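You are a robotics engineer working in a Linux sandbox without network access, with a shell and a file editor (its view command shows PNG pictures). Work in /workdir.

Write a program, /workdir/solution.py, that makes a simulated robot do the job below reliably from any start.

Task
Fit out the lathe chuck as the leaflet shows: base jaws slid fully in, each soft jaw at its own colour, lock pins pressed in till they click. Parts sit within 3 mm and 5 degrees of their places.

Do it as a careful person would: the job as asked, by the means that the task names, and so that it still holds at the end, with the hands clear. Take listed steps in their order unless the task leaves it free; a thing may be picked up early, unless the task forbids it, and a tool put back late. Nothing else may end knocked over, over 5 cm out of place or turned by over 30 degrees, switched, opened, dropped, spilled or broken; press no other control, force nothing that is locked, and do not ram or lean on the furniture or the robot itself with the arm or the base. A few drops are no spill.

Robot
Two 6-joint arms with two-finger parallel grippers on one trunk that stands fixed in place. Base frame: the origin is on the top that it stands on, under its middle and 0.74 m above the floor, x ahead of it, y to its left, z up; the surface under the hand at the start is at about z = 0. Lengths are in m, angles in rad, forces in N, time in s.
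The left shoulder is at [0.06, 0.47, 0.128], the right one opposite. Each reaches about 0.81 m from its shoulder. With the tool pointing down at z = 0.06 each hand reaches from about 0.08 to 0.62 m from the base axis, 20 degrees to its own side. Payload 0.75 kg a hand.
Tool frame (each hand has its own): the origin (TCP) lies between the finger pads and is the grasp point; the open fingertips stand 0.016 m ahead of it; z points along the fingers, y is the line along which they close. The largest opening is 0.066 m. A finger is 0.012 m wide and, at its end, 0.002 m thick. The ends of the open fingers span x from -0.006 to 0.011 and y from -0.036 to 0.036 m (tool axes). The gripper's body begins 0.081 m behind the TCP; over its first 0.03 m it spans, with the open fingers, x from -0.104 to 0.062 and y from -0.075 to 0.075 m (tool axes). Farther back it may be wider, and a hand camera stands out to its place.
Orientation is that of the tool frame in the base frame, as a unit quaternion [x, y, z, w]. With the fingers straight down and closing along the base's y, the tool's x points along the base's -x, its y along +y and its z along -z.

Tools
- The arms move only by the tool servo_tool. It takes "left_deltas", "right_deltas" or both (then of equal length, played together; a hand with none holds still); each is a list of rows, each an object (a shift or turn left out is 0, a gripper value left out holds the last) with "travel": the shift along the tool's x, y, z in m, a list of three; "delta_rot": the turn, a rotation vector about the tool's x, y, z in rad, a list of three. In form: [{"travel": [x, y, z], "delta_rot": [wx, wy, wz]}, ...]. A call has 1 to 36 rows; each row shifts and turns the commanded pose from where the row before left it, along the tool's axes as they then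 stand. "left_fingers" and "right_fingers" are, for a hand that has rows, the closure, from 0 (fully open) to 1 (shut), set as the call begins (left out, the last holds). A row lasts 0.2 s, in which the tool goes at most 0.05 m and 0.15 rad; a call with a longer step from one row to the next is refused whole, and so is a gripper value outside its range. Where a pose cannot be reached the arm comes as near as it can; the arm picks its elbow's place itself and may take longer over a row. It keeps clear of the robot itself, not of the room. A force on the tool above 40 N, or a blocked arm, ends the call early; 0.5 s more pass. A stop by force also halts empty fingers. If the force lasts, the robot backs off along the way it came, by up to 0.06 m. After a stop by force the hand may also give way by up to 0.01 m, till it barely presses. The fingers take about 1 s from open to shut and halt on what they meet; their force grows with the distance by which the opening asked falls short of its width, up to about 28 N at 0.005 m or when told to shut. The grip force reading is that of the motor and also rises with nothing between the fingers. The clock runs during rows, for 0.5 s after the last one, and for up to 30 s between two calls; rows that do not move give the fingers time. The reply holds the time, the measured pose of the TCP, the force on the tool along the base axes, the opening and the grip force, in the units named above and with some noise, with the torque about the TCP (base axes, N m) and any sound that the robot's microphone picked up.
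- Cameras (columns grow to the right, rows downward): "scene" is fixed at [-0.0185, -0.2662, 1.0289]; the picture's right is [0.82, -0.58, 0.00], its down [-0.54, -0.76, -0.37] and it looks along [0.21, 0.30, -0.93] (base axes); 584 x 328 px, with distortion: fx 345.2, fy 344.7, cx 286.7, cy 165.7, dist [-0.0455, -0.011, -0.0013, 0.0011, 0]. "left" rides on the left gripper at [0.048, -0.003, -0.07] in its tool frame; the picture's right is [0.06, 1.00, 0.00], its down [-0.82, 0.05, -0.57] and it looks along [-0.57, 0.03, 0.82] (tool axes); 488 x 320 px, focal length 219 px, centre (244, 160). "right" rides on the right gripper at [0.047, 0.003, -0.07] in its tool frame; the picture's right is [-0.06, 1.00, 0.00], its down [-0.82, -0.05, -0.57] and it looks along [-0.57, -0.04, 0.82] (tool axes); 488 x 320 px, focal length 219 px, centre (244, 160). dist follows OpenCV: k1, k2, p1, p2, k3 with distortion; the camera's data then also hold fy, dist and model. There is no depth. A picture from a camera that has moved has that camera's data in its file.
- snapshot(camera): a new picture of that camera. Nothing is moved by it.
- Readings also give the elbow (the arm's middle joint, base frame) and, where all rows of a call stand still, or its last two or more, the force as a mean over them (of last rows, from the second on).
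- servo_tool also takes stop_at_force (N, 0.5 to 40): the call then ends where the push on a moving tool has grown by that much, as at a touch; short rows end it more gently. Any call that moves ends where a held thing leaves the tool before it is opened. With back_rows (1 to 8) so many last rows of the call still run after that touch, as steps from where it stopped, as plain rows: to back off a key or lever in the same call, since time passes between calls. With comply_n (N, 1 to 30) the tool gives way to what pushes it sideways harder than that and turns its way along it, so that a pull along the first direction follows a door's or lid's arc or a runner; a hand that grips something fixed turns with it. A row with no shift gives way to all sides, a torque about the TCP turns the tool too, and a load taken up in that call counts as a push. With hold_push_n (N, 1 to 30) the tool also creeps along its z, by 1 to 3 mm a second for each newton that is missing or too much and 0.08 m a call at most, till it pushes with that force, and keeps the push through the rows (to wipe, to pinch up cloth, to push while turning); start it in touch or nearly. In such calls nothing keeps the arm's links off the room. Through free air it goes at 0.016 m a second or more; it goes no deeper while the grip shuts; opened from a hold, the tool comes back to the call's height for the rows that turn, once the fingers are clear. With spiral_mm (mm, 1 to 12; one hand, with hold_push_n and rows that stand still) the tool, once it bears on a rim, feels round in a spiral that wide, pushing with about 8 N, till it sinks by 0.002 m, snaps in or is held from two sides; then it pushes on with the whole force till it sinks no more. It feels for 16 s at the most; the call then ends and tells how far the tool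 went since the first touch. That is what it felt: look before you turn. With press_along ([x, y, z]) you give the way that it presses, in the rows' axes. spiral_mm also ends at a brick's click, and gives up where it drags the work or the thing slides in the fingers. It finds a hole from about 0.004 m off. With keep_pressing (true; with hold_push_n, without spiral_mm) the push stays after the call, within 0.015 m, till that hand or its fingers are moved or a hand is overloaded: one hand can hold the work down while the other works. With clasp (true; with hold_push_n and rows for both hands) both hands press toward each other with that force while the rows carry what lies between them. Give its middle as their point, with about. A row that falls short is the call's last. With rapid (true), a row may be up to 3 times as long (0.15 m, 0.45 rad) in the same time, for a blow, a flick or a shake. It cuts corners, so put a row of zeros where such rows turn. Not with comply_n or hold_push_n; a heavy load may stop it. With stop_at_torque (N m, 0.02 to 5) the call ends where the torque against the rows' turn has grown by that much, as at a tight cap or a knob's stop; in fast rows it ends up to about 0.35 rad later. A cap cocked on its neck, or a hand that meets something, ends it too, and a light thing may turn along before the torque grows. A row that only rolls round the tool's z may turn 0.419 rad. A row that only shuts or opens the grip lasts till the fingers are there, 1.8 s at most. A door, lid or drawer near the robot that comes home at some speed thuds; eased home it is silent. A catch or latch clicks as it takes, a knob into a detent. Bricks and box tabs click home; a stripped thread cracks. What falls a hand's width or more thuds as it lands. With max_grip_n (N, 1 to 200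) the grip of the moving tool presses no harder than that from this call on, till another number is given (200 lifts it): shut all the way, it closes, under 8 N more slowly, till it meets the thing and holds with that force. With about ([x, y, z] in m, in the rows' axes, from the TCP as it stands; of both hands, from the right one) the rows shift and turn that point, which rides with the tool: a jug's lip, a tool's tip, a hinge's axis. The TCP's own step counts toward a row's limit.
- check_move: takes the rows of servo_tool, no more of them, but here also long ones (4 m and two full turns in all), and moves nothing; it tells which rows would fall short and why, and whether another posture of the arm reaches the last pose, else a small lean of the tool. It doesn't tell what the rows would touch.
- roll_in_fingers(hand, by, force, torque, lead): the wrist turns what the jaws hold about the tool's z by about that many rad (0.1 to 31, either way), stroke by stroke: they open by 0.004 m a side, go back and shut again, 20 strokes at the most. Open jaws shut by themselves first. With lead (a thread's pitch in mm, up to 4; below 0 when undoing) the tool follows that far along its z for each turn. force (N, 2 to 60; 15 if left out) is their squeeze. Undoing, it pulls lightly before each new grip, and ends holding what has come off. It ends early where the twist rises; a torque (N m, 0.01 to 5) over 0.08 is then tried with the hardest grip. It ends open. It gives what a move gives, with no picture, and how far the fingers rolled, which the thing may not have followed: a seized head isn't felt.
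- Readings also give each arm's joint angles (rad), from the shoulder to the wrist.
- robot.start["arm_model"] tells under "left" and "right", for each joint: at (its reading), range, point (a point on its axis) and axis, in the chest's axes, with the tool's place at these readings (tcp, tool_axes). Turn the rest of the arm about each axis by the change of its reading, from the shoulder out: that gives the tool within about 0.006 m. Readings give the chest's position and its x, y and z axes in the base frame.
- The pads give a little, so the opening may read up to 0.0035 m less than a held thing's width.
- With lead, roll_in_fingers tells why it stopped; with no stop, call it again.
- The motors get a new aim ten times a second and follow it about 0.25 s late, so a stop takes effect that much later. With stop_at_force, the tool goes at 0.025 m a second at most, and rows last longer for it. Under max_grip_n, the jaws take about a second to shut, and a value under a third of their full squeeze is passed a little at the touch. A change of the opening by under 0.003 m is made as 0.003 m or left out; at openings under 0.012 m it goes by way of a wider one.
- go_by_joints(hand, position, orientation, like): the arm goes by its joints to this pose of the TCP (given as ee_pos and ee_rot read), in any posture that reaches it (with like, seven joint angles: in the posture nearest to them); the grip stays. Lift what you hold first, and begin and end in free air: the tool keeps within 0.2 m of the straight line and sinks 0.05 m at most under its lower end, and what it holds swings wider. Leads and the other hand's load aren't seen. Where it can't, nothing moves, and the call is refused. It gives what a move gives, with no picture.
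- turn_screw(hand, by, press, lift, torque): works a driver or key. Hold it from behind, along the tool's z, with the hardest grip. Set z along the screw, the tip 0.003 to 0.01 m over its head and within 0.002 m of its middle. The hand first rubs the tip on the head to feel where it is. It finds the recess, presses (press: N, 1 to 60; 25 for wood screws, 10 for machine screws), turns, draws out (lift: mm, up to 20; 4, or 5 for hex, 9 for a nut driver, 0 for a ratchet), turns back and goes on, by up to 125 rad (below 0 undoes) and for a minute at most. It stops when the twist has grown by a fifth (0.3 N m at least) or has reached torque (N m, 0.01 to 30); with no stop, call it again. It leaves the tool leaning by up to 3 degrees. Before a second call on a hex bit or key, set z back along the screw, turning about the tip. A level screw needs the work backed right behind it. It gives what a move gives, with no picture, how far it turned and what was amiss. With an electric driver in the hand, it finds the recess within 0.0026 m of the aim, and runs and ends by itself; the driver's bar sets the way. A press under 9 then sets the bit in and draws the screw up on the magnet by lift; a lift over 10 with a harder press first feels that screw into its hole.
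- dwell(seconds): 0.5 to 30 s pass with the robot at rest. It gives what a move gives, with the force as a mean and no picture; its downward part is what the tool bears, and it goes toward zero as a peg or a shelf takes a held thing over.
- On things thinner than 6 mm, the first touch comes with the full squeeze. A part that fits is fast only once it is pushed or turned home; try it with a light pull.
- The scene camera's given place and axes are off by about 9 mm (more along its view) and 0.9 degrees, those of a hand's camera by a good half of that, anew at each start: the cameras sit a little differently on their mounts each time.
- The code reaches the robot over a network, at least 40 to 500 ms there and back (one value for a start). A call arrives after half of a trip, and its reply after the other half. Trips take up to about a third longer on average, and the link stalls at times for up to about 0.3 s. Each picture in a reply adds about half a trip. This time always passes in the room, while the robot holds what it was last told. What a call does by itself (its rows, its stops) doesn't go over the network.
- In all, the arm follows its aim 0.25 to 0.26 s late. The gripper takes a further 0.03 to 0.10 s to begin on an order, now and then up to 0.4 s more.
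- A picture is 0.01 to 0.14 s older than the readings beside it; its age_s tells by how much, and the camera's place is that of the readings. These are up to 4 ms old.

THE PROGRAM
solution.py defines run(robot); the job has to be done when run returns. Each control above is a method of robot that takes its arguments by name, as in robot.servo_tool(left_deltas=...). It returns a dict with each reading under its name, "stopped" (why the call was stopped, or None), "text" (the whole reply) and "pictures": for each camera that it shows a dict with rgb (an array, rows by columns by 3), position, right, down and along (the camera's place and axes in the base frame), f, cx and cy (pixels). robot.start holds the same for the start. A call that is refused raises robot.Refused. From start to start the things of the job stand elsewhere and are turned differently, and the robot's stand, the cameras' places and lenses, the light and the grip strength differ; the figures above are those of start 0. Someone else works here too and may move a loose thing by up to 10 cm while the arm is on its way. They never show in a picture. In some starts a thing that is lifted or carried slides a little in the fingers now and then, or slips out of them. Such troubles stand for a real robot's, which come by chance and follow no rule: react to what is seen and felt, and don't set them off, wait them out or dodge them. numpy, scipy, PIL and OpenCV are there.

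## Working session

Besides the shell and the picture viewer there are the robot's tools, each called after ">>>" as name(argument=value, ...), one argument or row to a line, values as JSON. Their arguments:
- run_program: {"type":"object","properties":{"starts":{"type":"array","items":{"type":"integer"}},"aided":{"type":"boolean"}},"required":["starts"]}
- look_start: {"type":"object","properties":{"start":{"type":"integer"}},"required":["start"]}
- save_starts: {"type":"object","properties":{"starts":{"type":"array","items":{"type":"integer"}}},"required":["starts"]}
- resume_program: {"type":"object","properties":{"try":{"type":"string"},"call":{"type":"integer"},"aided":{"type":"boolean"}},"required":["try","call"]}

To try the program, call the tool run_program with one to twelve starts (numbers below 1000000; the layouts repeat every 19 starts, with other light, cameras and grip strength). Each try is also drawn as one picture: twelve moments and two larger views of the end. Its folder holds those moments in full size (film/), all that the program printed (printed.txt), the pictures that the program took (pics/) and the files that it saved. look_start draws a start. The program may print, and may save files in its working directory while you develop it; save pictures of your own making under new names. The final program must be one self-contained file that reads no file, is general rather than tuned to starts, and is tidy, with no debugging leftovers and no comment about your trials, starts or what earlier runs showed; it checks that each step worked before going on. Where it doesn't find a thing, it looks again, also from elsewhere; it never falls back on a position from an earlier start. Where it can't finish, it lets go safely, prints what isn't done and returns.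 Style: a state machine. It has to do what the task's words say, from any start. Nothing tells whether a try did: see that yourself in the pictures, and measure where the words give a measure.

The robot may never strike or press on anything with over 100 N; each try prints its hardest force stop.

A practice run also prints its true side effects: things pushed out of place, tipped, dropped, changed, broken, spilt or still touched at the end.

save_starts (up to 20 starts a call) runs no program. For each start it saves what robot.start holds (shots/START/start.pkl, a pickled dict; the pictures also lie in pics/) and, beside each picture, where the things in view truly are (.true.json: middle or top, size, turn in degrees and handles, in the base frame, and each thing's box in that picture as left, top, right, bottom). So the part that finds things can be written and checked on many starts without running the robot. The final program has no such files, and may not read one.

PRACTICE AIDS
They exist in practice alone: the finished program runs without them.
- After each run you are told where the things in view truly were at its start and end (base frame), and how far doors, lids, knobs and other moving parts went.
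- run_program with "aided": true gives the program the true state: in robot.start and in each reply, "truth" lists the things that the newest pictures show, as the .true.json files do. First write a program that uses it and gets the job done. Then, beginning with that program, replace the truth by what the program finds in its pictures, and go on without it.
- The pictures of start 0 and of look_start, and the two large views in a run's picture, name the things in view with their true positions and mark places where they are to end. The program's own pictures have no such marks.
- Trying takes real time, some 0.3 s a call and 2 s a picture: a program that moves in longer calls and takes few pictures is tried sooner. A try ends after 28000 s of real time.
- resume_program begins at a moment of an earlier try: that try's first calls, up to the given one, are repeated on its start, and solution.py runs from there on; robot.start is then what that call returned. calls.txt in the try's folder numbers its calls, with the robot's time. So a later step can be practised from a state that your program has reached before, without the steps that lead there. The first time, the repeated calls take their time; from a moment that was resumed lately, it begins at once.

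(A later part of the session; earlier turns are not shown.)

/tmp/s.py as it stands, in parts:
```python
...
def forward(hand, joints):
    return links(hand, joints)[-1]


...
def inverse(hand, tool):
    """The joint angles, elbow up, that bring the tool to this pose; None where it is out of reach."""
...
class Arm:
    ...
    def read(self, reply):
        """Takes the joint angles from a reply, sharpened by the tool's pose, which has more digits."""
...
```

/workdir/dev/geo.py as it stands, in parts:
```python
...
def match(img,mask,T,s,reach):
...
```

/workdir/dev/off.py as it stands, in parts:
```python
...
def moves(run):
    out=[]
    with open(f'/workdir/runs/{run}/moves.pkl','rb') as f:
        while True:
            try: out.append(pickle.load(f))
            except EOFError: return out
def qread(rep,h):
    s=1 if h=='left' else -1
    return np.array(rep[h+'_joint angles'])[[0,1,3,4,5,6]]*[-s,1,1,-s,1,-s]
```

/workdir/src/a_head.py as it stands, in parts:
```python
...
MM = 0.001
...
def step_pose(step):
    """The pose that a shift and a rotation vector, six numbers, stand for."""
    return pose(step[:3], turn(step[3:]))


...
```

>>> run_program(
  starts=[1,2,5,6,8,9,15,16],
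)

```text
start 1: the program ran to its end; ended at 1223 s after 568 calls; force stops 1, the hardest at 41 N; side effects: none; picture: runs/018_start1/film.png
truly, at the start (base frame, m): brass work stop middle [0.433, 0.312, 0.022], turned 58.0 degrees; base jaw middle [0.17, 0.153, 0.02], turned -113.0 degrees; red soft jaw middle [0.146, -0.119, 0.012], turned -157.0 degrees; base jaw middle [0.314, 0.156, 0.02], turned 35.0 degrees; blue soft jaw middle [0.274, -0.14, 0.012], turned -108.0 degrees; base jaw middle [0.402, 0.075, 0.02], turned -53.0 degrees; green soft jaw middle [0.025, -0.142, 0.012], turned -178.0 degrees; lock pin middle [0.116, -0.294, 0.007], turned 27.0 degrees; lock pin middle [0.197, -0.227, 0.007], turned -166.0 degrees; lock pin middle [0.413, -0.281, 0.007], turned -113.0 degrees; black pin stand middle [0.36, -0.314, 0.02], turned -85.0 degrees; leaflet middle [0.587, 0.04, 0.133], turned -99.0 degrees; safety goggles middle [0.62, -0.5, 0.037], turned -102.0 degrees
truly, at the end (base frame, m): brass work stop middle [0.245, 0.0, 0.076], turned 41.0 degrees; base jaw middle [0.191, 0.0, 0.074], turned 180.0 degrees; red soft jaw middle [0.193, 0.0, 0.092], turned -180.0 degrees; base jaw middle [0.272, -0.047, 0.074], turned -60.0 degrees; blue soft jaw middle [0.272, -0.045, 0.092], turned -60.0 degrees; base jaw middle [0.272, 0.047, 0.074], turned 60.0 degrees; green soft jaw middle [0.271, 0.045, 0.092], turned 60.0 degrees; lock pin middle [0.271, -0.045, 0.097], turned -161.0 degrees; lock pin middle [0.193, 0.0, 0.097], turned -175.0 degrees; lock pin middle [0.271, 0.045, 0.097], turned -154.0 degrees; black pin stand middle [0.346, -0.314, 0.02], turned -80.0 degrees; safety goggles middle [0.62, -0.5,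 0.037], turned -102.0 degrees; oil can middle [0.62, 0.501, 0.093], turned -70.0 degrees
++++++++++ search [145 insert: base jaw at red is blocked] [209 insert: arm does not get to green soft jaw] [357 press: right row 18 (right hand): force on tool passed its limit  relay [392 insert: lock pin at blue is blocked] nudge search relay [449 grasp: fingers met something on their way down] relay [487 insert: lock pin at green is blocked] [497 insert: lock pin at green is blocked] [507 insert: lock pin at green is blocked] push_home

start 2: the program ran to its end; ended at 1373 s after 556 calls; force stops 0; side effects: none; picture: runs/018_start2/film.png
truly, at the start (base frame, m): brass work stop middle [0.264, 0.446, 0.022], turned -5.0 degrees; base jaw middle [0.134, 0.228, 0.02], turned -52.0 degrees; red soft jaw middle [0.296, -0.091, 0.012], turned 47.0 degrees; base jaw middle [0.299, 0.27, 0.02], turned -4.0 degrees; blue soft jaw middle [0.429, -0.202, 0.012], turned -165.0 degrees; base jaw middle [0.366, 0.202, 0.02], turned 20.0 degrees; green soft jaw middle [0.137, -0.035, 0.012], turned -33.0 degrees; lock pin middle [0.214, -0.255, 0.007], turned -55.0 degrees; lock pin middle [0.283, -0.215, 0.007], turned -135.0 degrees; lock pin middle [0.411, -0.28, 0.007], turned 136.0 degrees; black pin stand middle [0.305, -0.255, 0.02], turned -90.0 degrees; leaflet middle [0.6, 0.155, 0.133], turned -95.0 degrees
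truly, at the end (base frame, m): brass work stop middle [0.295, 0.05, 0.076], turned -174.0 degrees; base jaw middle [0.322, 0.097, 0.074], turned 60.0 degrees; red soft jaw middle [0.243, 0.05, 0.092], turned 180.0 degrees; base jaw middle [0.241, 0.05, 0.074], turned 180.0 degrees; blue soft jaw middle [0.321, 0.004, 0.092], turned -60.0 degrees; base jaw middle [0.322, 0.003, 0.074], turned -60.0 degrees; green soft jaw middle [0.322, 0.095, 0.092], turned 60.0 degrees; lock pin middle [0.321, 0.095, 0.097], turned -74.0 degrees; lock pin middle [0.283, -0.215, 0.007], turned -135.0 degrees; lock pin middle [0.33, -0.638, 0.006], turned 4.0 degrees; black pin stand middle [0.305, -0.255, 0.02], turned -90.0 degrees; safety goggles middle [0.67, -0.45, 0.037], turned -102.0 degrees
+++++++-+- search [280 bring: right row 8 (right hand): DROP; commanded pose is now meas search search search search [513 search: there is no clear way for right arm] search [556 search: there is no clear way for left arm] relay [556 approach: there is no clear way for left arm] relay [556 approach: there is no clear way for left arm] relay [556 approach: there is no clear way for left arm] relay [556 approach: there is no clear way for left arm] relay [556 approach: there is no clear way for left arm] relay [556 approach: there is no clear way for left arm] relay [556 approach: there is no clear way for left arm] relay [556 approach: there is no clear way for left arm]

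start 5: the program ran to its end; ended at 1295 s after 578 calls; force stops 2, the hardest at 45 N; side effects: none; picture: runs/018_start5/film.png
truly, at the start (base frame, m): brass work stop middle [0.317, 0.255, 0.022], turned -29.0 degrees; base jaw middle [0.193, 0.178, 0.02], turned 146.0 degrees; red soft jaw middle [0.268, -0.204, 0.012], turned -53.0 degrees; base jaw middle [0.343, 0.113, 0.02], turned -43.0 degrees; blue soft jaw middle [0.428, -0.294, 0.012], turned 78.0 degrees; base jaw middle [0.397, 0.248, 0.02], turned 145.0 degrees; green soft jaw middle [0.063, -0.171, 0.012], turned -99.0 degrees; lock pin middle [0.176, -0.305, 0.007], turned 112.0 degrees; lock pin middle [0.238, -0.388, 0.032], turned -78.0 degrees; lock pin middle [0.311, -0.354, 0.007], turned -126.0 degrees; oil can middle [0.67, 0.451, 0.093], turned -70.0 degrees; black pin stand middle [0.238, -0.388, 0.02], turned -78.0 degrees
truly, at the end (base frame, m): brass work stop middle [0.295, -0.05, 0.076], turned -141.0 degrees; base jaw middle [0.323, -0.001, 0.074], turned 60.0 degrees; red soft jaw middle [0.243, -0.05, 0.092], turned 180.0 degrees; blue soft jaw middle [0.321, -0.095, 0.092], turned -60.0 degrees; base jaw middle [0.241, -0.05, 0.074], turned -180.0 degrees; green soft jaw middle [0.322, -0.003, 0.092], turned 60.0 degrees; lock pin middle [0.243, -0.05, 0.097], turned -166.0 degrees; lock pin middle [0.322, -0.003, 0.097], turned 73.0 degrees; lock pin middle [0.321, -0.095, 0.097], turned -79.0 degrees; black pin stand middle [0.238, -0.388, 0.02], turned -78.0 degrees; safety goggles middle [0.67, -0.55, 0.037], turned -102.0 degrees
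++++++++++ relay [171 bring: left row 5 (left hand): DROP; commanded pose is now measur search relay search relay search [366 press: right row 21 (right hand): force on tool passed its limit  [537 press: right row 17 (right hand): force on tool passed its limit

start 6: the program ran to its end; ended at 932 s after 435 calls; force stops 0; side effects: ch pin2 is still touched; picture: runs/018_start6/film.png
truly, at the start (base frame, m): brass work stop middle [0.376, 0.285, 0.022], turned 144.0 degrees; base jaw middle [0.148, 0.133, 0.02], turned -106.0 degrees; red soft jaw middle [0.35, -0.087, 0.012], turned -98.0 degrees; base jaw middle [0.298, 0.235, 0.02], turned -134.0 degrees; blue soft jaw middle [0.382, -0.222, 0.012], turned -3.0 degrees; base jaw middle [0.406, 0.162, 0.02], turned 72.0 degrees; green soft jaw middle [0.192, -0.049, 0.012], turned 146.0 degrees; lock pin middle [0.217, -0.304, 0.007], turned 149.0 degrees; lock pin middle [0.202, -0.236, 0.032], turned -92.0 degrees; lock pin middle [0.409, -0.27, 0.007], turned 67.0 degrees; black pin stand middle [0.202, -0.236, 0.02], turned -92.0 degrees; leaflet middle [0.599, 0.004, 0.133], turned -87.0 degrees; safety goggles middle [0.67, -0.45, 0.037], turned -102.0 degrees
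truly, at the end (base frame, m): brass work stop middle [0.295, 0.05, 0.076], turned 54.0 degrees; base jaw middle [0.322, 0.097, 0.074], turned 60.0 degrees; red soft jaw middle [0.242, 0.05, 0.092], turned 180.0 degrees; base jaw middle [0.322, 0.003, 0.074], turned -60.0 degrees; blue soft jaw middle [0.321, 0.005, 0.092], turned -60.0 degrees; base jaw middle [0.239, 0.05, 0.074], turned -180.0 degrees; green soft jaw middle [0.321, 0.095, 0.092], turned 60.0 degrees; lock pin middle [0.321, 0.005, 0.097], turned -60.0 degrees; lock pin middle [0.321, 0.095, 0.097], turned 15.0 degrees; lock pin middle [0.242, 0.054, 0.134], turned -161.0 degrees; black pin stand middle [0.202, -0.236, 0.02], turned -92.0 degrees; leaflet middle [0.599, 0.004, 0.133], turned -87.0 degrees
+++++++-++ search [258 insert: lock pin at green is blocked] [266 insert: arm does not get to lock pin at green] [276 insert: lock pin at green is blocked] [284 insert: arm does not get to lock pin at green] [294 insert: lock pin at green is blocked] [302 insert: arm does not get to lock pin at green] [312 insert: lock pin at green is blocked] [323 insert: lock pin at green is blocked] [333 insert: lock pin at green is blocked] [343 insert: lock pin at green is blocked] push_home [435 insert: lock pin at red is blocked]

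start 8: the program ran to its end; ended at 1063 s after 447 calls; force stops 0; side effects: none; picture: runs/018_start8/film.png
truly, at the start (base frame, m): brass work stop middle [0.203, 0.293, 0.022], turned -64.0 degrees; base jaw middle [0.083, 0.102, 0.02], turned -100.0 degrees; red soft jaw middle [0.209, -0.224, 0.012], turned -156.0 degrees; base jaw middle [0.296, 0.211, 0.02], turned 100.0 degrees; blue soft jaw middle [0.411, -0.191, 0.012], turned -169.0 degrees; base jaw middle [0.397, 0.113, 0.02], turned 124.0 degrees; green soft jaw middle [0.336, -0.18, 0.012], turned -92.0 degrees; lock pin middle [0.226, -0.356, 0.007], turned 112.0 degrees; lock pin middle [0.273, -0.338, 0.007], turned -135.0 degrees; lock pin middle [0.413, -0.337, 0.007], turned 66.0 degrees; black pin stand middle [0.305, -0.305, 0.02], turned -90.0 degrees; leaflet middle [0.626, 0.018, 0.133], turned -94.0 degrees; safety goggles middle [0.67, -0.5, 0.037], turned -102.0 degrees
truly, at the end (base frame, m): brass work stop middle [0.295, 0.0, 0.076], turned 123.0 degrees; base jaw middle [0.322, -0.048, 0.074], turned -60.0 degrees; red soft jaw middle [0.243, 0.0, 0.092], turned -180.0 degrees; base jaw middle [0.24, 0.0, 0.074], turned -180.0 degrees; blue soft jaw middle [0.321, -0.046, 0.092], turned -60.0 degrees; base jaw middle [0.322, 0.048, 0.074], turned 60.0 degrees; green soft jaw middle [0.321, 0.046, 0.092], turned 60.0 degrees; lock pin middle [0.321, 0.046, 0.097], turned -170.0 degrees; lock pin middle [0.243, 0.0, 0.097], turned -66.0 degrees; lock pin middle [0.321, -0.046, 0.097], turned -42.0 degrees; black pin stand middle [0.305, -0.305, 0.02], turned -90.0 degrees; safety goggles middle [0.67, -0.5, 0.037], turned -102.0 degrees
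++++++++++ search search [87 bring: left row 6 (left hand): DROP; commanded pose is now measure search [180 insert: base jaw at red is blocked] relay [336 bring: right row 21 (right hand): DROP; commanded pose is now mea search nudge search

start 9: the program ran to its end; ended at 858 s after 387 calls; force stops 0; side effects: none; picture: runs/018_start9/film.png
truly, at the start (base frame, m): brass work stop middle [0.203, 0.341, 0.022], turned -113.0 degrees; base jaw middle [0.086, 0.076, 0.02], turned -72.0 degrees; red soft jaw middle [0.14, -0.133, 0.012], turned 98.0 degrees; base jaw middle [0.281, 0.144, 0.02], turned 73.0 degrees; blue soft jaw middle [0.248, -0.166, 0.012], turned 169.0 degrees; base jaw middle [0.351, 0.172, 0.02], turned 107.0 degrees; green soft jaw middle [0.022, -0.206, 0.012], turned 169.0 degrees; lock pin middle [0.104, -0.341, 0.007], turned 149.0 degrees; lock pin middle [0.326, -0.255, 0.007], turned -19.0 degrees; oil can middle [0.62, 0.501, 0.093], turned -70.0 degrees; safety goggles middle [0.62, -0.5, 0.037], turned -102.0 degrees; black pin stand middle [0.174, -0.317, 0.02], turned -96.0 degrees
truly, at the end (base frame, m): brass work stop middle [0.245, 0.0, 0.076], turned -15.0 degrees; base jaw middle [0.272, 0.047, 0.074], turned 60.0 degrees; red soft jaw middle [0.193, 0.001, 0.092], turned -180.0 degrees; base jaw middle [0.272, -0.047, 0.074], turned -60.0 degrees; blue soft jaw middle [0.271, -0.045, 0.092], turned -60.0 degrees; base jaw middle [0.191, 0.0, 0.074], turned -180.0 degrees; green soft jaw middle [0.271, 0.045, 0.092], turned 60.0 degrees; lock pin middle [0.271, 0.045, 0.097], turned 45.0 degrees; lock pin middle [0.193, 0.0, 0.097], turned -46.0 degrees; black pin stand middle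 [0.174, -0.317, 0.02], turned -96.0 degrees; safety goggles middle [0.62, -0.5, 0.037], turned -102.0 degrees; oil can middle [0.62, 0.501, 0.093], turned -70.0 degrees
++++++++++ search [100 bring: left row 4 (left hand): DROP; commanded pose is now measur search [168 bring: left row 4 (left hand): DROP; commanded pose is now measur search relay

start 15: the program ran to its end; ended at 791 s after 345 calls; force stops 0; side effects: none; picture: runs/018_start15/film.png
truly, at the start (base frame, m): brass work stop middle [0.156, 0.234, 0.022], turned 177.0 degrees; base jaw middle [0.103, 0.003, 0.02], turned 25.0 degrees; red soft jaw middle [0.237, -0.19, 0.012], turned 46.0 degrees; base jaw middle [0.276, 0.138, 0.02], turned -116.0 degrees; blue soft jaw middle [0.338, -0.193, 0.012], turned -138.0 degrees; base jaw middle [0.37, 0.232, 0.02], turned -97.0 degrees; green soft jaw middle [0.12, -0.192, 0.012], turned 30.0 degrees; lock pin middle [0.258, -0.407, 0.007], turned 119.0 degrees; lock pin middle [0.3, -0.281, 0.007], turned 151.0 degrees; lock pin middle [0.461, -0.375, 0.007], turned -126.0 degrees; black pin stand middle [0.4, -0.324, 0.02], turned -122.0 degrees
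truly, at the end (base frame, m): brass work stop middle [0.295, -0.05, 0.076], turned -40.0 degrees; red soft jaw middle [0.242, -0.05, 0.092], turned 180.0 degrees; base jaw middle [0.322, -0.003, 0.074], turned 60.0 degrees; blue soft jaw middle [0.322, -0.096, 0.092], turned -60.0 degrees; base jaw middle [0.241, -0.05, 0.074], turned -180.0 degrees; green soft jaw middle [0.321, -0.005, 0.092], turned 60.0 degrees; lock pin middle [0.321, -0.005, 0.097], turned -62.0 degrees; lock pin middle [0.322, -0.096, 0.097], turned 176.0 degrees; lock pin middle [0.486, -0.384, 0.007], turned 1.0 degrees; black pin stand middle [0.401, -0.322, 0.02], turned -124.0 degrees; safety goggles middle [0.67, -0.55, 0.037], turned -102.0 degrees
+++++++-++ nudge search relay nudge search nudge [344 nudge: lock pin lies where fingers cannot get at it] nudge [344 nudge: lock pin lies where fingers cannot get at it] nudge [344 nudge: lock pin lies where fingers cannot get at it] nudge [344 nudge: lock pin lies where fingers cannot get at it] nudge [344 nudge: lock pin lies where fingers cannot get at it] nudge [344 nudge: lock pin lies where fingers cannot get at it]

start 16: the program ran to its end; ended at 817 s after 374 calls; force stops 0; side effects: none; picture: runs/018_start16/film.png
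truly, at the start (base frame, m): brass work stop middle [0.452, 0.232, 0.022], turned 79.0 degrees; base jaw middle [0.176, 0.31, 0.02], turned -165.0 degrees; red soft jaw middle [0.439, -0.061, 0.012], turned -165.0 degrees; base jaw middle [0.344, 0.163, 0.02], turned 46.0 degrees; blue soft jaw middle [0.368, -0.157, 0.012], turned 19.0 degrees; base jaw middle [0.317, 0.314, 0.02], turned 107.0 degrees; green soft jaw middle [0.172, -0.073, 0.012], turned 100.0 degrees; lock pin middle [0.178, -0.299, 0.007], turned 101.0 degrees; lock pin middle [0.312, -0.25, 0.007], turned 67.0 degrees; lock pin middle [0.349, -0.356, 0.032], turned -96.0 degrees; black pin stand middle [0.304, -0.351, 0.02], turned -96.0 degrees; leaflet middle [0.623, 0.079, 0.133], turned -82.0 degrees
truly, at the end (base frame, m): brass work stop middle [0.295, 0.0, 0.076], turned -106.0 degrees; base jaw middle [0.322, 0.047, 0.074], turned 60.0 degrees; red soft jaw middle [0.243, 0.0, 0.092], turned -180.0 degrees; base jaw middle [0.241, 0.0, 0.074], turned -180.0 degrees; blue soft jaw middle [0.321, -0.045, 0.092], turned -60.0 degrees; base jaw middle [0.322, -0.047, 0.074], turned -60.0 degrees; green soft jaw middle [0.321, 0.046, 0.092], turned 60.0 degrees; lock pin middle [0.321, -0.045, 0.097], turned -61.0 degrees; lock pin middle [0.243, 0.0, 0.097], turned -60.0 degrees; lock pin middle [0.321, 0.046, 0.097], turned 60.0 degrees; black pin stand middle [0.303, -0.351, 0.02], turned -96.0 degrees; safety goggles middle [0.67, -0.5, 0.037], turned -102.0 degrees
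++++++++++ search push_home
```

```bash
cd /workdir && grep -n "BIG MISS" runs/018_*/log.txt | wc -l; awk '/lock pin at green: /{f=1} f' runs/018_start6/log.txt | cut -c1-200 | head -48
```

```text
30
242 v59 t=567 the lock pin at green: right cost 4.0 1.8+2.0 pitch 22>22 cpu 6.1
    grasp w 14.4 [-0.8  0.   0.2  0.  -0.2  0. ]
    judge 60 the green soft jaw True [ 0.3  0.7 -0.3] True
    sight 60 hold [-0.2 -0.   0.5  0.1 -0.1  0. ] drift [-0.1 -0.  -0. ]
    BIG MISS 251 [-0.4  1.1 -9.5] q [65.7 41.6 42.3 -2.9 74.1  7.2] err [ 0.   0.8  0.2  0.2 -0.3 -0.2]
    judge 61 the green soft jaw True [ 0.4  0.8 -0.4] True
    sight 61 hold [ 0.  -0.   0.2  0.  -1.2  0. ] drift [ 0.1 -0.2 -0.2]
    push 257 from [ 0.6  0.7 33.6] at [-0.4  0.1 30.7] miss [-0.5 -0.7  4.2] F [-0.8 -2.8 -1.4] w 14.4
    push 258 from [-0.4  0.1 30.7] at [-0.1 -0.3 41. ] miss [0.4 0.1 2.5] F [ 0.   0.7 -0.3] w 14.4
258 v62 t=605 SETBACK in insert the lock pin at green is blocked
258 v62 t=605 recover the lock pin at green | lock pin
    judge 62 the green soft jaw True [-0.5  0.6  0.1] True
    sight 62 hold [-0.3  0.   0.1 -0.   0.8  0. ] drift [ 0.8 -0.1  0.7]
    judge 63 the green soft jaw True [-0.   0.6 -0.7] True
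    sight 63 hold [-0.3  0.   0.1 -0.   0.3 -0. ] drift [0.8 0.1 0.4]
266 v64 t=616 SETBACK in insert the arm does not get to the lock pin at green
266 v64 t=616 recover the lock pin at green | lock pin
    judge 64 the green soft jaw True [-0.4  0.6 -0.2] True
    sight 64 hold [ 0.2  0.  -0.1  0.1 -0.1 -0. ] drift [0.3 0.  0.1]
    judge 65 the green soft jaw True [-0.   0.7 -0.4] True
    sight 65 hold [-0.2 -0.   0.1 -0.   0.1  0. ] drift [-0.1 -0.2 -0.1]
    push 275 from [ 0.8 -1.1 34.1] at [ 0.5 -1.2 31.5] miss [ 1.1 -0.4  5. ] F [0.1 0.8 0.1] w 14.4
    push 276 from [ 0.5 -1.2 31.5] at [ 0.6 -0.7 40.8] miss [-0.4  0.3  2.3] F [ 1.2  2.9 -0.6] w 14.4
276 v66 t=632 SETBACK in insert the lock pin at green is blocked
276 v66 t=632 recover the lock pin at green | lock pin
    judge 66 the green soft jaw True [-0.4  0.6 -0.2] True
    sight 66 hold [ 0.2  0.  -0.1 -0.  -0.1 -0. ] drift [-0.1  0.2 -0.2]
    judge 67 the green soft jaw True [-0.2  0.8 -0.3] True
    sight 67 hold [-0.1 -0.   0.1 -0.   0.1 -0. ] drift [-0.  -0.3 -0.1]
284 v68 t=643 SETBACK in insert the arm does not get to the lock pin at green
284 v68 t=643 recover the lock pin at green | lock pin
    judge 68 the green soft jaw True [ 0.7  0.5 -0.2] True
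    sight 68 hold [ 0.1  0.  -0.1  0.1 -0.2  0. ] drift [-0.1  0.1 -0.2]
    judge 69 the green soft jaw True [ 0.8  0.6 -0.3] True
    sight 69 hold [-0.2 -0.   0.1  0.   0.2  0. ] drift [ 0.  -0.3 -0. ]
    push 293 from [ 2.9  0.3 36.4] at [ 3.   0.4 31.5] miss [-0.2  0.4  5. ] F [ 0.2 -1.   1.3] w 14.4
    push 294 from [ 3.   0.4 31.5] at [ 3.8  0.4 41.5] miss [0.4 0.5 3. ] F [1.4 2.6 0.9] w 14.4
294 v70 t=658 SETBACK in insert the lock pin at green is blocked
294 v70 t=658 recover the lock pin at green | lock pin
    judge 70 the green soft jaw True [ 0.7  0.5 -0.3] True
    sight 70 hold [ 0.1  0.  -0.1 -0.  -0.   0. ] drift [-0.   0.2 -0.2]
    judge 71 the green soft jaw True [ 1.   0.6 -0.4] True
    sight 71 hold [-0.2 -0.   0.1 -0.1  0.1  0. ] drift [-0.1  0.  -0.2]
302 v72 t=669 SETBACK in insert the arm does not get to the lock pin at green
302 v72 t=669 recover the lock pin at green | lock pin
    judge 72 the green soft jaw True [ 0.   0.4 -0.2] True
    sight 72 hold [ 0.1  0.  -0.1  0.  -0.1 -0. ] drift [ 0.   0.1 -0.1]
    judge 73 the green soft jaw True [ 0.1  0.5 -0.3] True
```

```bash
cd /workdir && cat > dev/mv.py <<'E'
# mv.py RUN first last : true commanded joint path (integrated) vs readings
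exec(open('/workdir/dev/off.py').read())
np.set_printoptions(precision=2, suppress=True, linewidth=190)
run,a,b=sys.argv[1],int(sys.argv[2]),int(sys.argv[3])
M=moves(run); cmd={}
for c,k,rep,arms in M:
    for h in ('left','right'):
        if h+'_deltas' not in k: 
            if h not in cmd: cmd[h]=forward(h,qread(rep,h))
            continue
        if h not in cmd: cmd[h]=forward(h,qread(rep,h)); continue
        T=cmd[h]; qs=[]
        for r in k[h+'_deltas']: T=T@step_pose(np.r_[r['travel'],r['delta_rot']]); qs.append(inverse(h,T))
        q=qread(rep,h)
        if rep['stopped']: T=forward(h,q)
        cmd[h]=T
        if a<=c<=b:
            d=lambda x:np.degrees(x)[[0,1,2,4]]
            print(c,h[0],len(qs),'q',d(q),'lead-q',d(qs[max(-len(qs),-2)]-q),'cmd-q',d(qs[-1]-q),'aim-q',d(arms[h][0]-q),'z %.1f'%(rep[h+'_ee_pos'][2]/MM),'F',np.round(rep[h+'_ft_force']),'STOP' if rep['stopped'] else '')
E
python3 dev/mv.py 018_start6 243 266
```

```text
243 r 16 q [ 77.92  -2.98 120.89  72.71] lead-q [-0.24 -0.6   0.39 -0.47] cmd-q [-0.35 -0.1  -0.06 -0.34] aim-q [-0.41  0.55 -0.51  0.38] z 103.3 F [1. 0. 0.] 
245 r 4 q [ 76.09  -1.32 123.13  68.98] lead-q [-0.12  0.38  0.48 -0.39] cmd-q [-0.02 -0.12  0.04 -0.26] aim-q [ 0.25 -0.03  0.03  0.13] z 83.5 F [ 0. -0. -1.] 
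246 r 8 q [ 74.6    0.8  127.02  62.8 ] lead-q [-0.27  0.45  0.36 -0.23] cmd-q [-0.17 -0.04 -0.09 -0.1 ] aim-q [-0.08  0.03 -0.12  0.24] z 55.8 F [-1. -2. -0.] 
247 r 5 q [ 74.6    0.8  126.91  62.8 ] lead-q [-0.14 -0.08  0.06 -0.24] cmd-q [-0.14 -0.08  0.06 -0.24] aim-q [-0.03 -0.03  0.06  0.01] z 55.8 F [ 0.  0. -1.] 
248 r 7 q [ 74.6   -4.01 122.73  71.51] lead-q [-0.23 -0.74 -0.49 -0.1 ] cmd-q [-0.22 -0.25 -0.05 -0.23] aim-q [-0.03 -0.19 -0.06  0.01] z 100.1 F [-0. -1. -2.] 
249 r 24 q [66.81 44.18 33.52 77.92] lead-q [-0.31 -0.56  1.51 -1.29] cmd-q [-0.21 -1.44  1.97 -1.42] aim-q [-0.06 -1.33  1.98 -1.39] z 183.7 F [-1. -2. -2.] 
251 r 5 q [66.81 42.51 42.69 70.59] lead-q [-0.26 -2.75  1.45 -0.82] cmd-q [-0.21 -1.86  0.98 -0.69] aim-q [-0.02 -0.83 -0.25  0.33] z 152.6 F [3. 6. 0.] 
253 r 3 q [66.81 43.32 38.62 73.8 ] lead-q [-0.39 -0.56  1.26 -0.84] cmd-q [-0.29 -1.45  1.72 -0.97] aim-q [-0.08  0.08  0.46 -0.07] z 166.0 F [2. 3. 1.] 
254 r 3 q [66.81 43.6  38.62 74.43] lead-q [-0.39 -0.77  2.29 -1.72] cmd-q [-0.31 -1.69  1.89 -1.62] aim-q [-0.08 -0.21  0.46 -0.7 ] z 162.1 F [-1. -3. -1.] 
255 r 3 q [66.81 43.37 39.59 73.28] lead-q [-0.42 -2.39  1.52 -0.82] cmd-q [-0.33 -1.5   1.06 -0.69] aim-q [-0.08  0.02 -0.52  0.45] z 158.6 F [3. 5. 0.] 
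256 r 3 q [66.81 43.37 39.42 73.4 ] lead-q [-0.4  -1.69  0.69 -0.57] cmd-q [-0.34 -1.51  1.1  -0.68] aim-q [-0.08  0.02 -0.34  0.33] z 159.7 F [2. 4. 1.] 
257 r 6 q [66.69 42.63 41.6  71.91] lead-q [-0.25 -2.    1.64 -1.24] cmd-q [-0.23 -1.11  1.18 -1.11] aim-q [ 0.03  0.36 -0.05 -0.24] z 156.9 F [-1. -3. -1.] 
258 r 4 q [66.69 43.09 38.67 74.2 ] lead-q [-0.26 -0.8   1.61 -1.31] cmd-q [-0.27 -1.69  2.06 -1.44] aim-q [ 0.01 -0.15  0.7  -0.52] z 167.1 F [ 0.  1. -0.] 
259 r 6 q [66.69 45.61 30.31 80.5 ] lead-q [-0.22 -1.26  1.92 -1.45] cmd-q [-0.25 -2.14  2.36 -1.58] aim-q [ 0.05 -0.28  0.38 -0.35] z 184.9 F [2. 4. 0.] 
261 r 5 q [66.69 42.   41.83 71.39] lead-q [-0.2  -2.06  0.92 -0.51] cmd-q [-0.21 -1.17  0.46 -0.38] aim-q [ 0.06  0.41 -0.89  0.61] z 162.0 F [-0.  0. -1.] 
263 r 3 q [66.69 42.11 41.31 71.62] lead-q [-0.09 -0.5   0.82 -1.17] cmd-q [-0.18 -1.39  1.27 -1.04] aim-q [ 0.07  0.01  0.32 -0.32] z 164.6 F [1. 1. 1.] 
264 r 3 q [66.69 42.11 42.23 70.99] lead-q [-0.07 -0.68  0.87 -0.63] cmd-q [-0.16 -1.36  0.47 -0.52] aim-q [ 0.07  0.01 -0.59  0.31] z 159.3 F [2. 4. 1.] 
265 r 3 q [66.69 42.11 42.11 70.99] lead-q [-0.06 -0.93 -0.02 -0.3 ] cmd-q [-0.14 -1.36  0.42 -0.43] aim-q [ 0.07  0.01 -0.48  0.31] z 160.1 F [-1. -2. -3.] 
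266 r 3 q [66.69 42.   41.08 71.68] lead-q [-0.05 -0.65  0.88 -0.91] cmd-q [-0.13 -1.23  1.33 -1.04] aim-q [ 0.07  0.12  0.55 -0.38] z 166.4 F [ 0.  0. -1.] 
```

```bash
cd /workdir && cat > dev/st.py <<'E'
# insert attempts: elbow angle vs outcome
exec(open('/workdir/dev/off.py').read())
import os,re
rows=[]
for r in sorted(os.listdir('/workdir/runs')):
    if r[:3] not in sys.argv[1:] or not os.path.exists(f'/workdir/runs/{r}/log.txt'): continue
    M={m[0]:m for m in moves(r)}; L=open(f'/workdir/runs/{r}/log.txt').read().split('\n'); cur=None
    for i,l in enumerate(L):
        m=re.match(r'(\d+) v\d+ t=\d+ (the .*?)( RELAY)?: (left|right) cost',l)
        if m: cur=[m[2],m[3],m[4],None,0]; rows.append((r,cur))
        m=re.match(r'    push (\d+)',l)
        if m and cur and cur[3] is None and int(m[1]) in M: cur[3]=np.degrees(qread(M[int(m[1])][2],cur[2]))
        if 'SETBACK in insert' in l and cur and 'left the tool' not in l: cur[4]+=1
for kind in ('stop','base','soft','pin'):
    R=sorted((c[3][2],c[4]) for r,c in rows if kind in c[0] and not c[1] and c[3] is not None)
    print(kind,' '.join('%.0f%s'%(e,'*'*min(n,5)) for e,n in R))
E
python3 dev/st.py 015 017 018; for s in 1 5; do grep -B4 -A3 "SETBACK in press" runs/018_start$s/log.txt | cut -c1-220; done
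```

```text
    push 354 from  at [1.2 0.1 1.5] miss [-5.1  3.2  9.5] F [-2.  -1.   4.2] w 0.0
    push 355 from  at [1.3 0.2 1.5] miss [-9.   5.8 15.8] F [-1.9  2.6 13.8] w 0.0
    push 356 from  at [1.  0.  1.6] miss [-14.9  10.6  26. ] F [-4.6 -1.  19.1] w 0.0
      # 357 stopped in row 18 (right hand): the force on the tool passed its limit at 41 N (the readings are from after the stop); the commanded pose is now the measured one
357 v75 t=779 SETBACK in press the right arm was stopped: stopped in row 18 (right hand): the force on the tool passed its limit at 41 N (the readings are from after the stop); the commanded pose is now the measured one
357 v75 t=779 recover the lock pin at red | lock pin
    judge 75 the lock pin at red True [ 1.5 -0.4 -1.1] True
358 v76 t=779 the lock pin at blue RELAY: right cost 10.0 1.9+0.7 pitch -8>-7 cpu 10.9
    push 363 from  at [ 2.  -3.2  0.8] miss [ 6.9  1.2 12.1] F [1.9 1.8 8.4] w 0.0
    push 364 from  at [ 0.4 -2.6  0.7] miss [ 9.8  1.2 20.1] F [ 2.8  1.3 10.7] w 0.0
    push 365 from  at [ 0.6 -2.6  0.3] miss [16.7  3.1 32.2] F [ 7.5  6.  23.1] w 0.0
      # 366 stopped in row 21 (right hand): the force on the tool passed its limit at 45 N (the readings are from after the stop); the commanded pose is now the measured one
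366 v87 t=853 SETBACK in press the right arm was stopped: stopped in row 21 (right hand): the force on the tool passed its limit at 45 N (the readings are from after the stop); the commanded pose is now the measured one
366 v87 t=853 recover the lock pin at green | lock pin
    judge 87 the lock pin at green False  False
    judge 88 the lock pin at green True [ 1.6  0.8 -1.1] True
--
    push 534 from  at [ 0.2 -1.6  0.5] miss [ 4.5 -1.2  8.6] F [ 1.5 -0.7  7.1] w 0.0
    push 535 from  at [ 0.2 -1.7  0.5] miss [ 8.4 -2.2 14.3] F [ 2.5 -1.9  9.8] w 0.0
    push 536 from  at [ 0.2 -1.5  0.3] miss [15.2 -3.4 23.1] F [ 3.8 -2.  20.4] w 0.0
      # 537 stopped in row 17 (right hand): the force on the tool passed its limit at 40 N (the readings are from after the stop); the commanded pose is now the measured one
537 v105 t=1213 SETBACK in press the right arm was stopped: stopped in row 17 (right hand): the force on the tool passed its limit at 40 N (the readings are from after the stop); the commanded pose is now the measured on
537 v105 t=1213 recover the lock pin at blue | lock pin
    judge 105 the lock pin at blue True [ 0.9  0.3 -0.4] True
538 v106 t=1213 the lock pin at red: right cost 11.4 3.8+7.3 pitch -15>67 cpu 0.2Traceback (most recent call last):
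  File "/workdir/dev/st.py", line 7, in <module>
    M={m[0]:m for m in moves(r)}; L=open(f'/workdir/runs/{r}/log.txt').read().split('\n'); cur=None
                       ~~~~~^^^
  File "<string>", line 59, in moves
FileNotFoundError: [Errno 2] No such file or directory: '/workdir/runs/015_start1/moves.pkl'
```

```bash
cd /workdir && sed -i "s/log.txt'): continue/moves.pkl'): continue/" dev/st.py && python3 dev/st.py 017 018; grep -B22 "366 v87 t=853 SETBACK" runs/018_start5/log.txt | cut -c1-150;  grep -B14 "357 v75 t=779 SETBACK" runs/018_start1/log.txt | cut -c1-150 | head -12
```

```text
stop 47 50 50 56 57 58 58 66 69 71 74 75 75 75 76 80 83 88 88 111
base 55 56 57* 57 62 63 65 65 66 67 67* 67 68 68 69 69 70 71 72* 72 73 73* 74 74 76 76 78 78 78 79* 79 81 83 83 85 85 86 86 89 89 90 90 90 90 90 90 91 91 91 94 94 94 94 96 96 100 102 107 118 123
soft 35 40 41 45 46 48 49 51 51 51* 51 52 52 52 52 54 55 55 55 55 56 58 61 63 64 64 67 67 68 69 70 70 70 71 73 73 73 73 74 74 76 76 80 80 81 81 82 83 83 84 86 87 91 93 97 101 114
pin 42***** 48 50 50 54 55 58 61* 62 63 66 66 68 70 71 72 73 75 75 75 76 76* 76* 77 77 77* 78 79 80 80*** 81 81 81 81 86 86* 87 92 93 93 93* 94** 97 98 99 100* 101 102 111 113
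    judge 81 the blue soft jaw True [ 1.2 -0.5  0.3] True
320 v82 t=752 the lock pin at green: right cost 2.1 1.2+0.7 pitch -8>-7 cpu 5.8
    grasp w 14.6 [0.1 0.  0.4 0.  0.1 0. ]
    judge 83 the green soft jaw True [ 0.1  0.7 -0.2] True
    sight 83 hold [-0.4 -0.3  1.8  0.  -0.2 -0. ] drift [-0.6  0.2  0.4]
    judge 84 the green soft jaw True [-0.   0.6 -0.1] True
    sight 84 hold [-0.1 -0.1  0.2 -0.   0.  -0. ] drift [-0.4  0.1  0.5]
    push 338 from [ 0.1 -0.1 37.3] at [-0.1  0.  27.1] miss [-0.1 -0.1  0.6] F [ 1.3  0.5 -1.3] w 14.6
    push 339 from [-0.1  0.  27.1] at [ 0.1 -0.2 15.3] miss [ 0.2 -0.1  2.8] F [-0.9  0.8  2.4] w 14.6
    judge 85 the lock pin at green True [-0.1  0.2 16.5] False
343 v86 t=804 press the lock pin at green | lock pin
    push 350 from  at [ 2.6 -0.4 11.4] miss [ 0.6  2.  14.6] F [-1.1 -0.1  8.4] w 0.0
      # 351 heard: snap
    push 351 from  at [ 0.1 -0.7  0.8] miss [ 3.9  0.9 12.2] F [2.6 2.  9.6] w 0.0
    push 352 from  at [ 0.3 -1.   0.4] miss [ 8.5  1.9 19.8] F [ 2.4  2.3 12.6] w 0.0
    judge 86 the lock pin at green True [-0.1  0.3  4.1] False
355 v87 t=826 press the lock pin at green | lock pin
    push 362 from  at [ 2.1 -2.9  0.8] miss [2.6 0.6 4. ] F [1.9 3.6 7.5] w 0.0
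    push 363 from  at [ 2.  -3.2  0.8] miss [ 6.9  1.2 12.1] F [1.9 1.8 8.4] w 0.0
    push 364 from  at [ 0.4 -2.6  0.7] miss [ 9.8  1.2 20.1] F [ 2.8  1.3 10.7] w 0.0
    push 365 from  at [ 0.6 -2.6  0.3] miss [16.7  3.1 32.2] F [ 7.5  6.  23.1] w 0.0
      # 366 stopped in row 21 (right hand): the force on the tool passed its limit at 45 N (the readings are from after the stop); the commanded pose 
366 v87 t=853 SETBACK in press the right arm was stopped: stopped in row 21 (right hand): the force on the tool passed its limit at 45 N (the readings
    judge 73 the lock pin at red True [ 1.3 -0.5  4.6] False
335 v74 t=729 press the lock pin at red | lock pin
    push 341 from  at [ 1.4 -0.1  1.4] miss [-1.3  0.6  2.9] F [-1.1 -1.6  1.4] w 0.0
    push 342 from  at [1.4 0.  1.6] miss [-5.2  3.2  9.5] F [-2.1  1.   8.1] w 0.0
    push 343 from  at [1.5 0.1 1.4] miss [-9.2  5.9 15.8] F [-2.7  0.9 14.7] w 0.0
    push 344 from  at [1.2 0.  1.5] miss [-15.   10.6  25.9] F [-5.  -1.1 19. ] w 0.0
    push 345 from  at [1.1 0.2 1.5] miss [-20.8  15.4  35.9] F [-5.9  2.3 33.4] w 0.0
    judge 74 the lock pin at red True [ 1.3 -0.3  5.3] False
348 v75 t=757 press the lock pin at red | lock pin
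    push 353 from  at [ 1.3 -0.2  1.5] miss [-1.3  0.8  3.1] F [-0.6  1.2  2.2] w 0.0
    push 354 from  at [1.2 0.1 1.5] miss [-5.1  3.2  9.5] F [-2.  -1.   4.2] w 0.0
    push 355 from  at [1.3 0.2 1.5] miss [-9.   5.8 15.8] F [-1.9  2.6 13.8] w 0.0
```

```bash
cd /workdir && for r in runs/017_* runs/018_start1 runs/018_start8; do grep -B6 "SETBACK in insert the \(lock\|base\)" $r/log.txt | grep -v "judge\|^--\|grasp\|recover\|#" | awk -v r=$(basename $r) '/SETBACK/{print r, $1, $8,$9,$10,$11; print "   " s; if (c!="") print "   " c; print "   " b; a=b=c=""; next} /sight/{s=$0; a=b=c=""} /push/{c=a==""?"":a; b=a; if(b=="") b=$0; a=$0}' | sed 's/  */ /g' | cut -c1-110; done | head -90
```

```text
017_start10 395 lock pin at blue
 sight 86 hold [-0.3 -0. 0.1 0.1 0. -0. ] drift [0.4 0.3 0.1]
 push 394 from [ 0. 0.2 37.6] at [-0.2 1. 30.1] miss [0.8 0.6 3.6] F [ 0.8 -0.5 3.5] w 14.6
 push 394 from [ 0. 0.2 37.6] at [-0.2 1. 30.1] miss [0.8 0.6 3.6] F [ 0.8 -0.5 3.5] w 14.6
017_start11 350 lock pin at red
 sight 78 hold [-0.2 0. 0. -0.1 0.2 0. ] drift [0.1 0.2 0.1]
 push 349 from [-0.3 0.8 36.2] at [-0.6 0.2 31.1] miss [ 1.1 -0.2 4.6] F [0.1 1.9 2. ] w 14.6
 push 349 from [-0.3 0.8 36.2] at [-0.6 0.2 31.1] miss [ 1.1 -0.2 4.6] F [0.1 1.9 2. ] w 14.6
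017_start12 321 lock pin at red
 sight 73 hold [ 0.1 0. -0. -0.1 -0.1 -0. ] drift [ 0.5 -0. 0.1]
 push 320 from [-0.6 0.8 36.3] at [-0.8 -0.3 31.5] miss [0.6 0.2 4.9] F [-0.8 -0.6 3.9] w 14.4
 push 320 from [-0.6 0.8 36.3] at [-0.8 -0.3 31.5] miss [0.6 0.2 4.9] F [-0.8 -0.6 3.9] w 14.4
017_start15 140 base jaw at red
 sight 40 hold [ 0.7 -0. -0.6 -0.1 -0.1 -0. ] drift [0.1 0.5 0.1]
 push 139 from [47.3 0. -1.4] at [45.9 0.7 -1.1] miss [-38. -8.3 -1. ] F [-9.3 4.8 -1.6] w 21.1
 push 139 from [47.3 0. -1.4] at [45.9 0.7 -1.1] miss [-38. -8.3 -1. ] F [-9.3 4.8 -1.6] w 21.1
017_start16 118 base jaw at blue
 
 push 117 from [33.9 -0.1 6.2] at [33.8 -0.4 6.5] miss [ 9.1 -12.8 9.9] F [ 3.9 -7.7 -5.2] w 21.0
 push 117 from [33.9 -0.1 6.2] at [33.8 -0.4 6.5] miss [ 9.1 -12.8 9.9] F [ 3.9 -7.7 -5.2] w 21.0
017_start17 295 lock pin at green
 sight 68 hold [ 1.5 0. -1. -0. 3.2 0. ] drift [0.4 0.2 0.5]
 push 294 from [-0.1 -0.4 36.5] at [ 0.7 -0.3 31.2] miss [0.5 0.4 4.7] F [-2.2 -2. -2.1] w 14.5
 push 294 from [-0.1 -0.4 36.5] at [ 0.7 -0.3 31.2] miss [0.5 0.4 4.7] F [-2.2 -2. -2.1] w 14.5
017_start18 111 base jaw at blue
 
 push 110 from [32.3 -0.4 2.5] at [32.4 -0.4 2.6] miss [ 9.9 -12.3 5.2] F [ 2.9 -4.7 -4.6] w 21.1
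 push 110 from [32.3 -0.4 2.5] at [32.4 -0.4 2.6] miss [ 9.9 -12.3 5.2] F [ 2.9 -4.7 -4.6] w 21.1
017_start18 411 lock pin at blue
 sight 86 hold [-0.3 0. 0. 0. -0.4 -0. ] drift [ 0.5 -0.2 0.7]
 push 410 from [-0.5 0.1 35.3] at [-1.6 0.6 31.2] miss [-0.2 1.5 4.6] F [ 0.5 -0.9 5.4] w 14.4
 push 410 from [-0.5 0.1 35.3] at [-1.6 0.6 31.2] miss [-0.2 1.5 4.6] F [ 0.5 -0.9 5.4] w 14.4
017_start18 421 lock pin at blue
 sight 88 hold [ 0.1 -0. 0. 0. -0. -0. ] drift [ 0.4 -0.2 0.5]
 push 420 from [-2.1 -0.2 35.8] at [-2.6 0.7 31.4] miss [0.2 0.9 4.8] F [-0.3 -0.4 4.3] w 14.4
 push 420 from [-2.1 -0.2 35.8] at [-2.6 0.7 31.4] miss [0.2 0.9 4.8] F [-0.3 -0.4 4.3] w 14.4
017_start7 383 lock pin at blue
 sight 86 hold [ 0.2 -0. -0. 0.1 0. 0. ] drift [-0.2 1. -1.4]
 push 382 from [-0.3 -0.2 34.7] at [-1.4 0.6 30.9] miss [-0.3 1.6 4.3] F [1.3 2.8 4.1] w 14.7
 push 382 from [-0.3 -0.2 34.7] at [-1.4 0.6 30.9] miss [-0.3 1.6 4.3] F [1.3 2.8 4.1] w 14.7
018_start1 145 base jaw at red
 sight 42 hold [ 0. -0. -0.3 -0.2 0.8 -0.1] drift [-0.1 0.3 -0.1]
 push 144 from [44.9 0.3 1.7] at [44.1 0.9 1.4] miss [-32.6 -6. 1.4] F [-9.6 -0.6 -0.3] w 21.2
 push 144 from [44.9 0.3 1.7] at [44.1 0.9 1.4] miss [-32.6 -6. 1.4] F [-9.6 -0.6 -0.3] w 21.2
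018_start1 392 lock pin at blue
 sight 81 hold [-0.2 -0.2 -0.1 0. -0.2 0. ] drift [-0.3 -0.5 -0.6]
 push 391 from [ 2.2 0.3 37.1] at [ 1.4 1.5 30.4] miss [1.1 0.8 3.9] F [-0.6 -1.2 2.8] w 14.4
 push 391 from [ 2.2 0.3 37.1] at [ 1.4 1.5 30.4] miss [1.1 0.8 3.9] F [-0.6 -1.2 2.8] w 14.4
018_start1 487 lock pin at green
 sight 101 hold [-0.4 -0.1 0.1 -0. 0.5 0. ] drift [-0.2 -0.1 -0.5]
 push 486 from [ 3.1 -0. 35.1] at [ 4.1 0. 32.7] miss [0.6 0.7 6.2] F [-0.8 -1.7 5.3] w 14.4
 push 486 from [ 3.1 -0. 35.1] at [ 4.1 0. 32.7] miss [0.6 0.7 6.2] F [-0.8 -1.7 5.3] w 14.4
018_start1 497 lock pin at green
 sight 103 hold [-0.5 -0. 0.2 0. 0.2 0. ] drift [-0.2 -0.1 -0.3]
 push 496 from [ 4.5 -0.1 37.1] at [ 5. 0.7 32.9] miss [0.3 1.5 6.3] F [1.2 0.5 3.4] w 14.4
 push 496 from [ 4.5 -0.1 37.1] at [ 5. 0.7 32.9] miss [0.3 1.5 6.3] F [1.2 0.5 3.4] w 14.4
018_start1 507 lock pin at green
 sight 105 hold [-0.5 -0. 0.1 -0.1 0.4 0. ] drift [-0.3 -0.1 -0.5]
 push 506 from [ 4.6 1.6 34.6] at [ 6.4 2. 32.8] miss [0.7 1.8 6.2] F [2. 0.3 5.2] w 14.4
 push 506 from [ 4.6 1.6 34.6] at [ 6.4 2. 32.8] miss [0.7 1.8 6.2] F [2. 0.3 5.2] w 14.4
018_start8 180 base jaw at red
 sight 50 hold [ 0. -0.1 0.5 0.1 0.2 0.1] drift [-0.3 0.3 0.2]
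 push 179 from [47. 0.6 -1.4] at [45.6 1.1 -1.2] miss [-33.9 -9.1 -1.2] F [-8.8 -0.1 1.1] w 21.2
 push 179 from [47. 0.6 -1.4] at [45.6 1.1 -1.2] miss [-33.9 -9.1 -1.2] F [-8.8 -0.1 1.1] w 21.2
```

```bash
cd /workdir && grep -n "green" runs/018_start1/log.txt | cut -c1-130 | sed -n 1,40p; echo; awk '/^343 .*recover/{f=1} f' runs/018_start6/log.txt | grep -v "sight\|BIG" | cut -c1-130 | head -40
```

```text
40:161 v46 t=374 the base jaw at green: left cost 1.5 0.5+0.9 pitch 0>-0 cpu 0.1
49:    judge 49 the base jaw at green True [-0.   0.2 -0.1] True
50:188 v50 t=431 the green soft jaw: right cost 1.2 0.5+0.5 pitch 7>8 cpu 0.3
51:191 v51 t=445 the green soft jaw: right cost 1.4 0.8+0.5 pitch 7>8 cpu 0.3
53:    judge 52 the base jaw at green False  True
55:    judge 53 the base jaw at green False  True
57:209 v54 t=478 SETBACK in insert the arm does not get to the green soft jaw
58:209 v54 t=478 recover the green soft jaw | green soft jaw
59:    judge 54 the base jaw at green False  True
61:    judge 55 the base jaw at green False  True
66:    judge 56 the green soft jaw True [ 0.2  0.1 -0.6] True
166:417 v86 t=902 look_closely the lock pin at green | lock pin
167:421 v88 t=911 nudge the lock pin at green | lock pin
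169:428 v89 t=942 search the lock pin at green | lock pin
172:440 v95 t=971 the lock pin at green RELAY: right cost 8.9 0.7+0.5 pitch -0>-0 cpu 3.9
175:449 v96 t=994 recover the lock pin at green | lock pin
176:452 v96 t=1000 the lock pin at green RELAY: right cost 8.9 0.5+0.6 pitch 7>8 cpu 3.3
180:468 v99 t=1036 the lock pin at green: right cost 8.1 1.7+6.3 pitch -22>60 cpu 0.3
182:    judge 100 the green soft jaw False  True
184:    judge 101 the green soft jaw True [ 3.1 -0.2 -0. ] False
188:487 v102 t=1074 SETBACK in insert the lock pin at green is blocked
189:487 v102 t=1074 recover the lock pin at green | lock pin
190:    judge 102 the green soft jaw False  False
192:    judge 103 the green soft jaw True [3.4 0.1 0. ] False
196:497 v104 t=1088 SETBACK in insert the lock pin at green is blocked
197:497 v104 t=1088 recover the lock pin at green | lock pin
198:    judge 104 the green soft jaw False  False
200:    judge 105 the green soft jaw True [ 3.5 -0.   0.1] False
204:507 v106 t=1101 SETBACK in insert the lock pin at green is blocked
205:507 v106 t=1101 recover the lock pin at green | lock pin
206:    judge 106 the green soft jaw False  False
208:    judge 107 the green soft jaw True [ 3.4  0.  -0.1] False
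212:    judge 108 the lock pin at green True [ 4.1 -0.4 17.6] False
213:521 v109 t=1122 push_home the green soft jaw | green soft jaw
215:    judge 109 the green soft jaw True [-1.3  0.5 -0.3] True
216:536 v110 t=1157 press the lock pin at green | lock pin
221:    judge 110 the lock pin at green True [-0.   0.3  1.7] True
222:547 v111 t=1177 inspect the lock pin at green | lock pin
225:    judge 111 the green soft jaw True [-0.8  0.   0. ] True
228:    judge 111 the lock pin at green True [-0.4  0.2 18.9] False

343 v80 t=733 recover the lock pin at green | lock pin
    judge 80 the green soft jaw True [ 2.7  0.5 -0.2] False
    judge 81 the green soft jaw True [ 3.1  0.6 -0.4] False
    push 352 from [-0.5  0.4 32.8] at [ 0.5  0.5 27.8] miss [0.  0.9 1.3] F [ 1.9  3.2 -0.8] w 14.4
    push 353 from [ 0.5  0.5 27.8] at [ 2.3  0.2 14.1] miss [-0.6 -0.6  1.6] F [-1.  -1.2 -1.6] w 14.4
    judge 82 the lock pin at green True [ 2.8  0.2 13.4] False
357 v83 t=755 push_home the green soft jaw | green soft jaw
    push 368 from  at [0.  0.6 0.9] miss [25.1 19.8 -0.4] F [6.2 9.7 0.3] w 29.5
    judge 83 the green soft jaw True [-0.6  0.3 -0. ] True
372 v84 t=792 press the lock pin at green | lock pin
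    push 375 from  at [ 0.5 -1.4  6.6] miss [3.2 0.2 8.9] F [1.6 0.4 8.2] w 0.0
      # 376 heard: snap
    push 376 from  at [ 0.5 -0.   1.2] miss [6.2 2.  9.4] F [ 3.5 -1.6  9.4] w 0.0
    push 377 from  at [ 0.5 -0.   1.2] miss [10.3  3.1 15.2] F [ 1.8  1.4 13.2] w 0.0
    judge 84 the lock pin at green True [-0.2  0.2  1. ] True
380 v85 t=809 the lock pin at blue: right cost 8.0 3.4+4.5 pitch -37>45 cpu 1.7
    grasp w 14.4 [ 0.3  0.  -0.4  0.   0.1  0. ]
    judge 86 the blue soft jaw False  True
    judge 87 the blue soft jaw False  True
    push 399 from [ 1.4 -0.2 35.1] at [ 0.9  1.3 27.4] miss [ 1.6 -0.1  0.9] F [-0.8 -1.3 -0.6] w 14.4
    push 400 from [ 0.9  1.3 27.4] at [ 0.4  0.9 14.4] miss [ 0.9 -0.   1.8] F [1.5 0.  2.1] w 14.4
    judge 88 the lock pin at blue True [ 0.2  0.5 14. ] False
404 v89 t=863 press the lock pin at blue | lock pin
    push 409 from  at [-2.   1.2  7. ] miss [ 1.1 -0.  10.2] F [ 0.8 -0.2  8.3] w 0.0
      # 410 heard: snap
    push 410 from  at [-1.5 -0.3  0.7] miss [ 3.6 -0.6 11.6] F [ 0.3 -2.   4. ] w 0.0
    push 411 from  at [-1.8  0.1  0.6] miss [ 7.3  0.5 19.4] F [ 1.  -1.8 10.5] w 0.0
    judge 89 the lock pin at blue True [ 0.  -0.3  1.3] True
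414 v90 t=886 the lock pin at red: right cost 8.6 1.0+7.4 pitch -15>67 cpu 0.2
    grasp w 14.4 [ 0.1  0.  -0.1  0.  -0.1  0. ]
    judge 91 the red soft jaw False  True
    judge 92 the red soft jaw False  True
    push 434 from [ 1.7 -1.  37.3] at [ 1.2 -2.5 30.9] miss [-0.6  2.4  4.3] F [1.  0.4 2.9] w 14.4
    push 435 from [ 1.2 -2.5 30.9] at [ 0.8 -4.1 37.5] miss [ 0.4  1.5 -1.1] F [ 0.8  2.1 -0.7] w 14.4
435 v93 t=931 SETBACK in insert the lock pin at red is blocked
```

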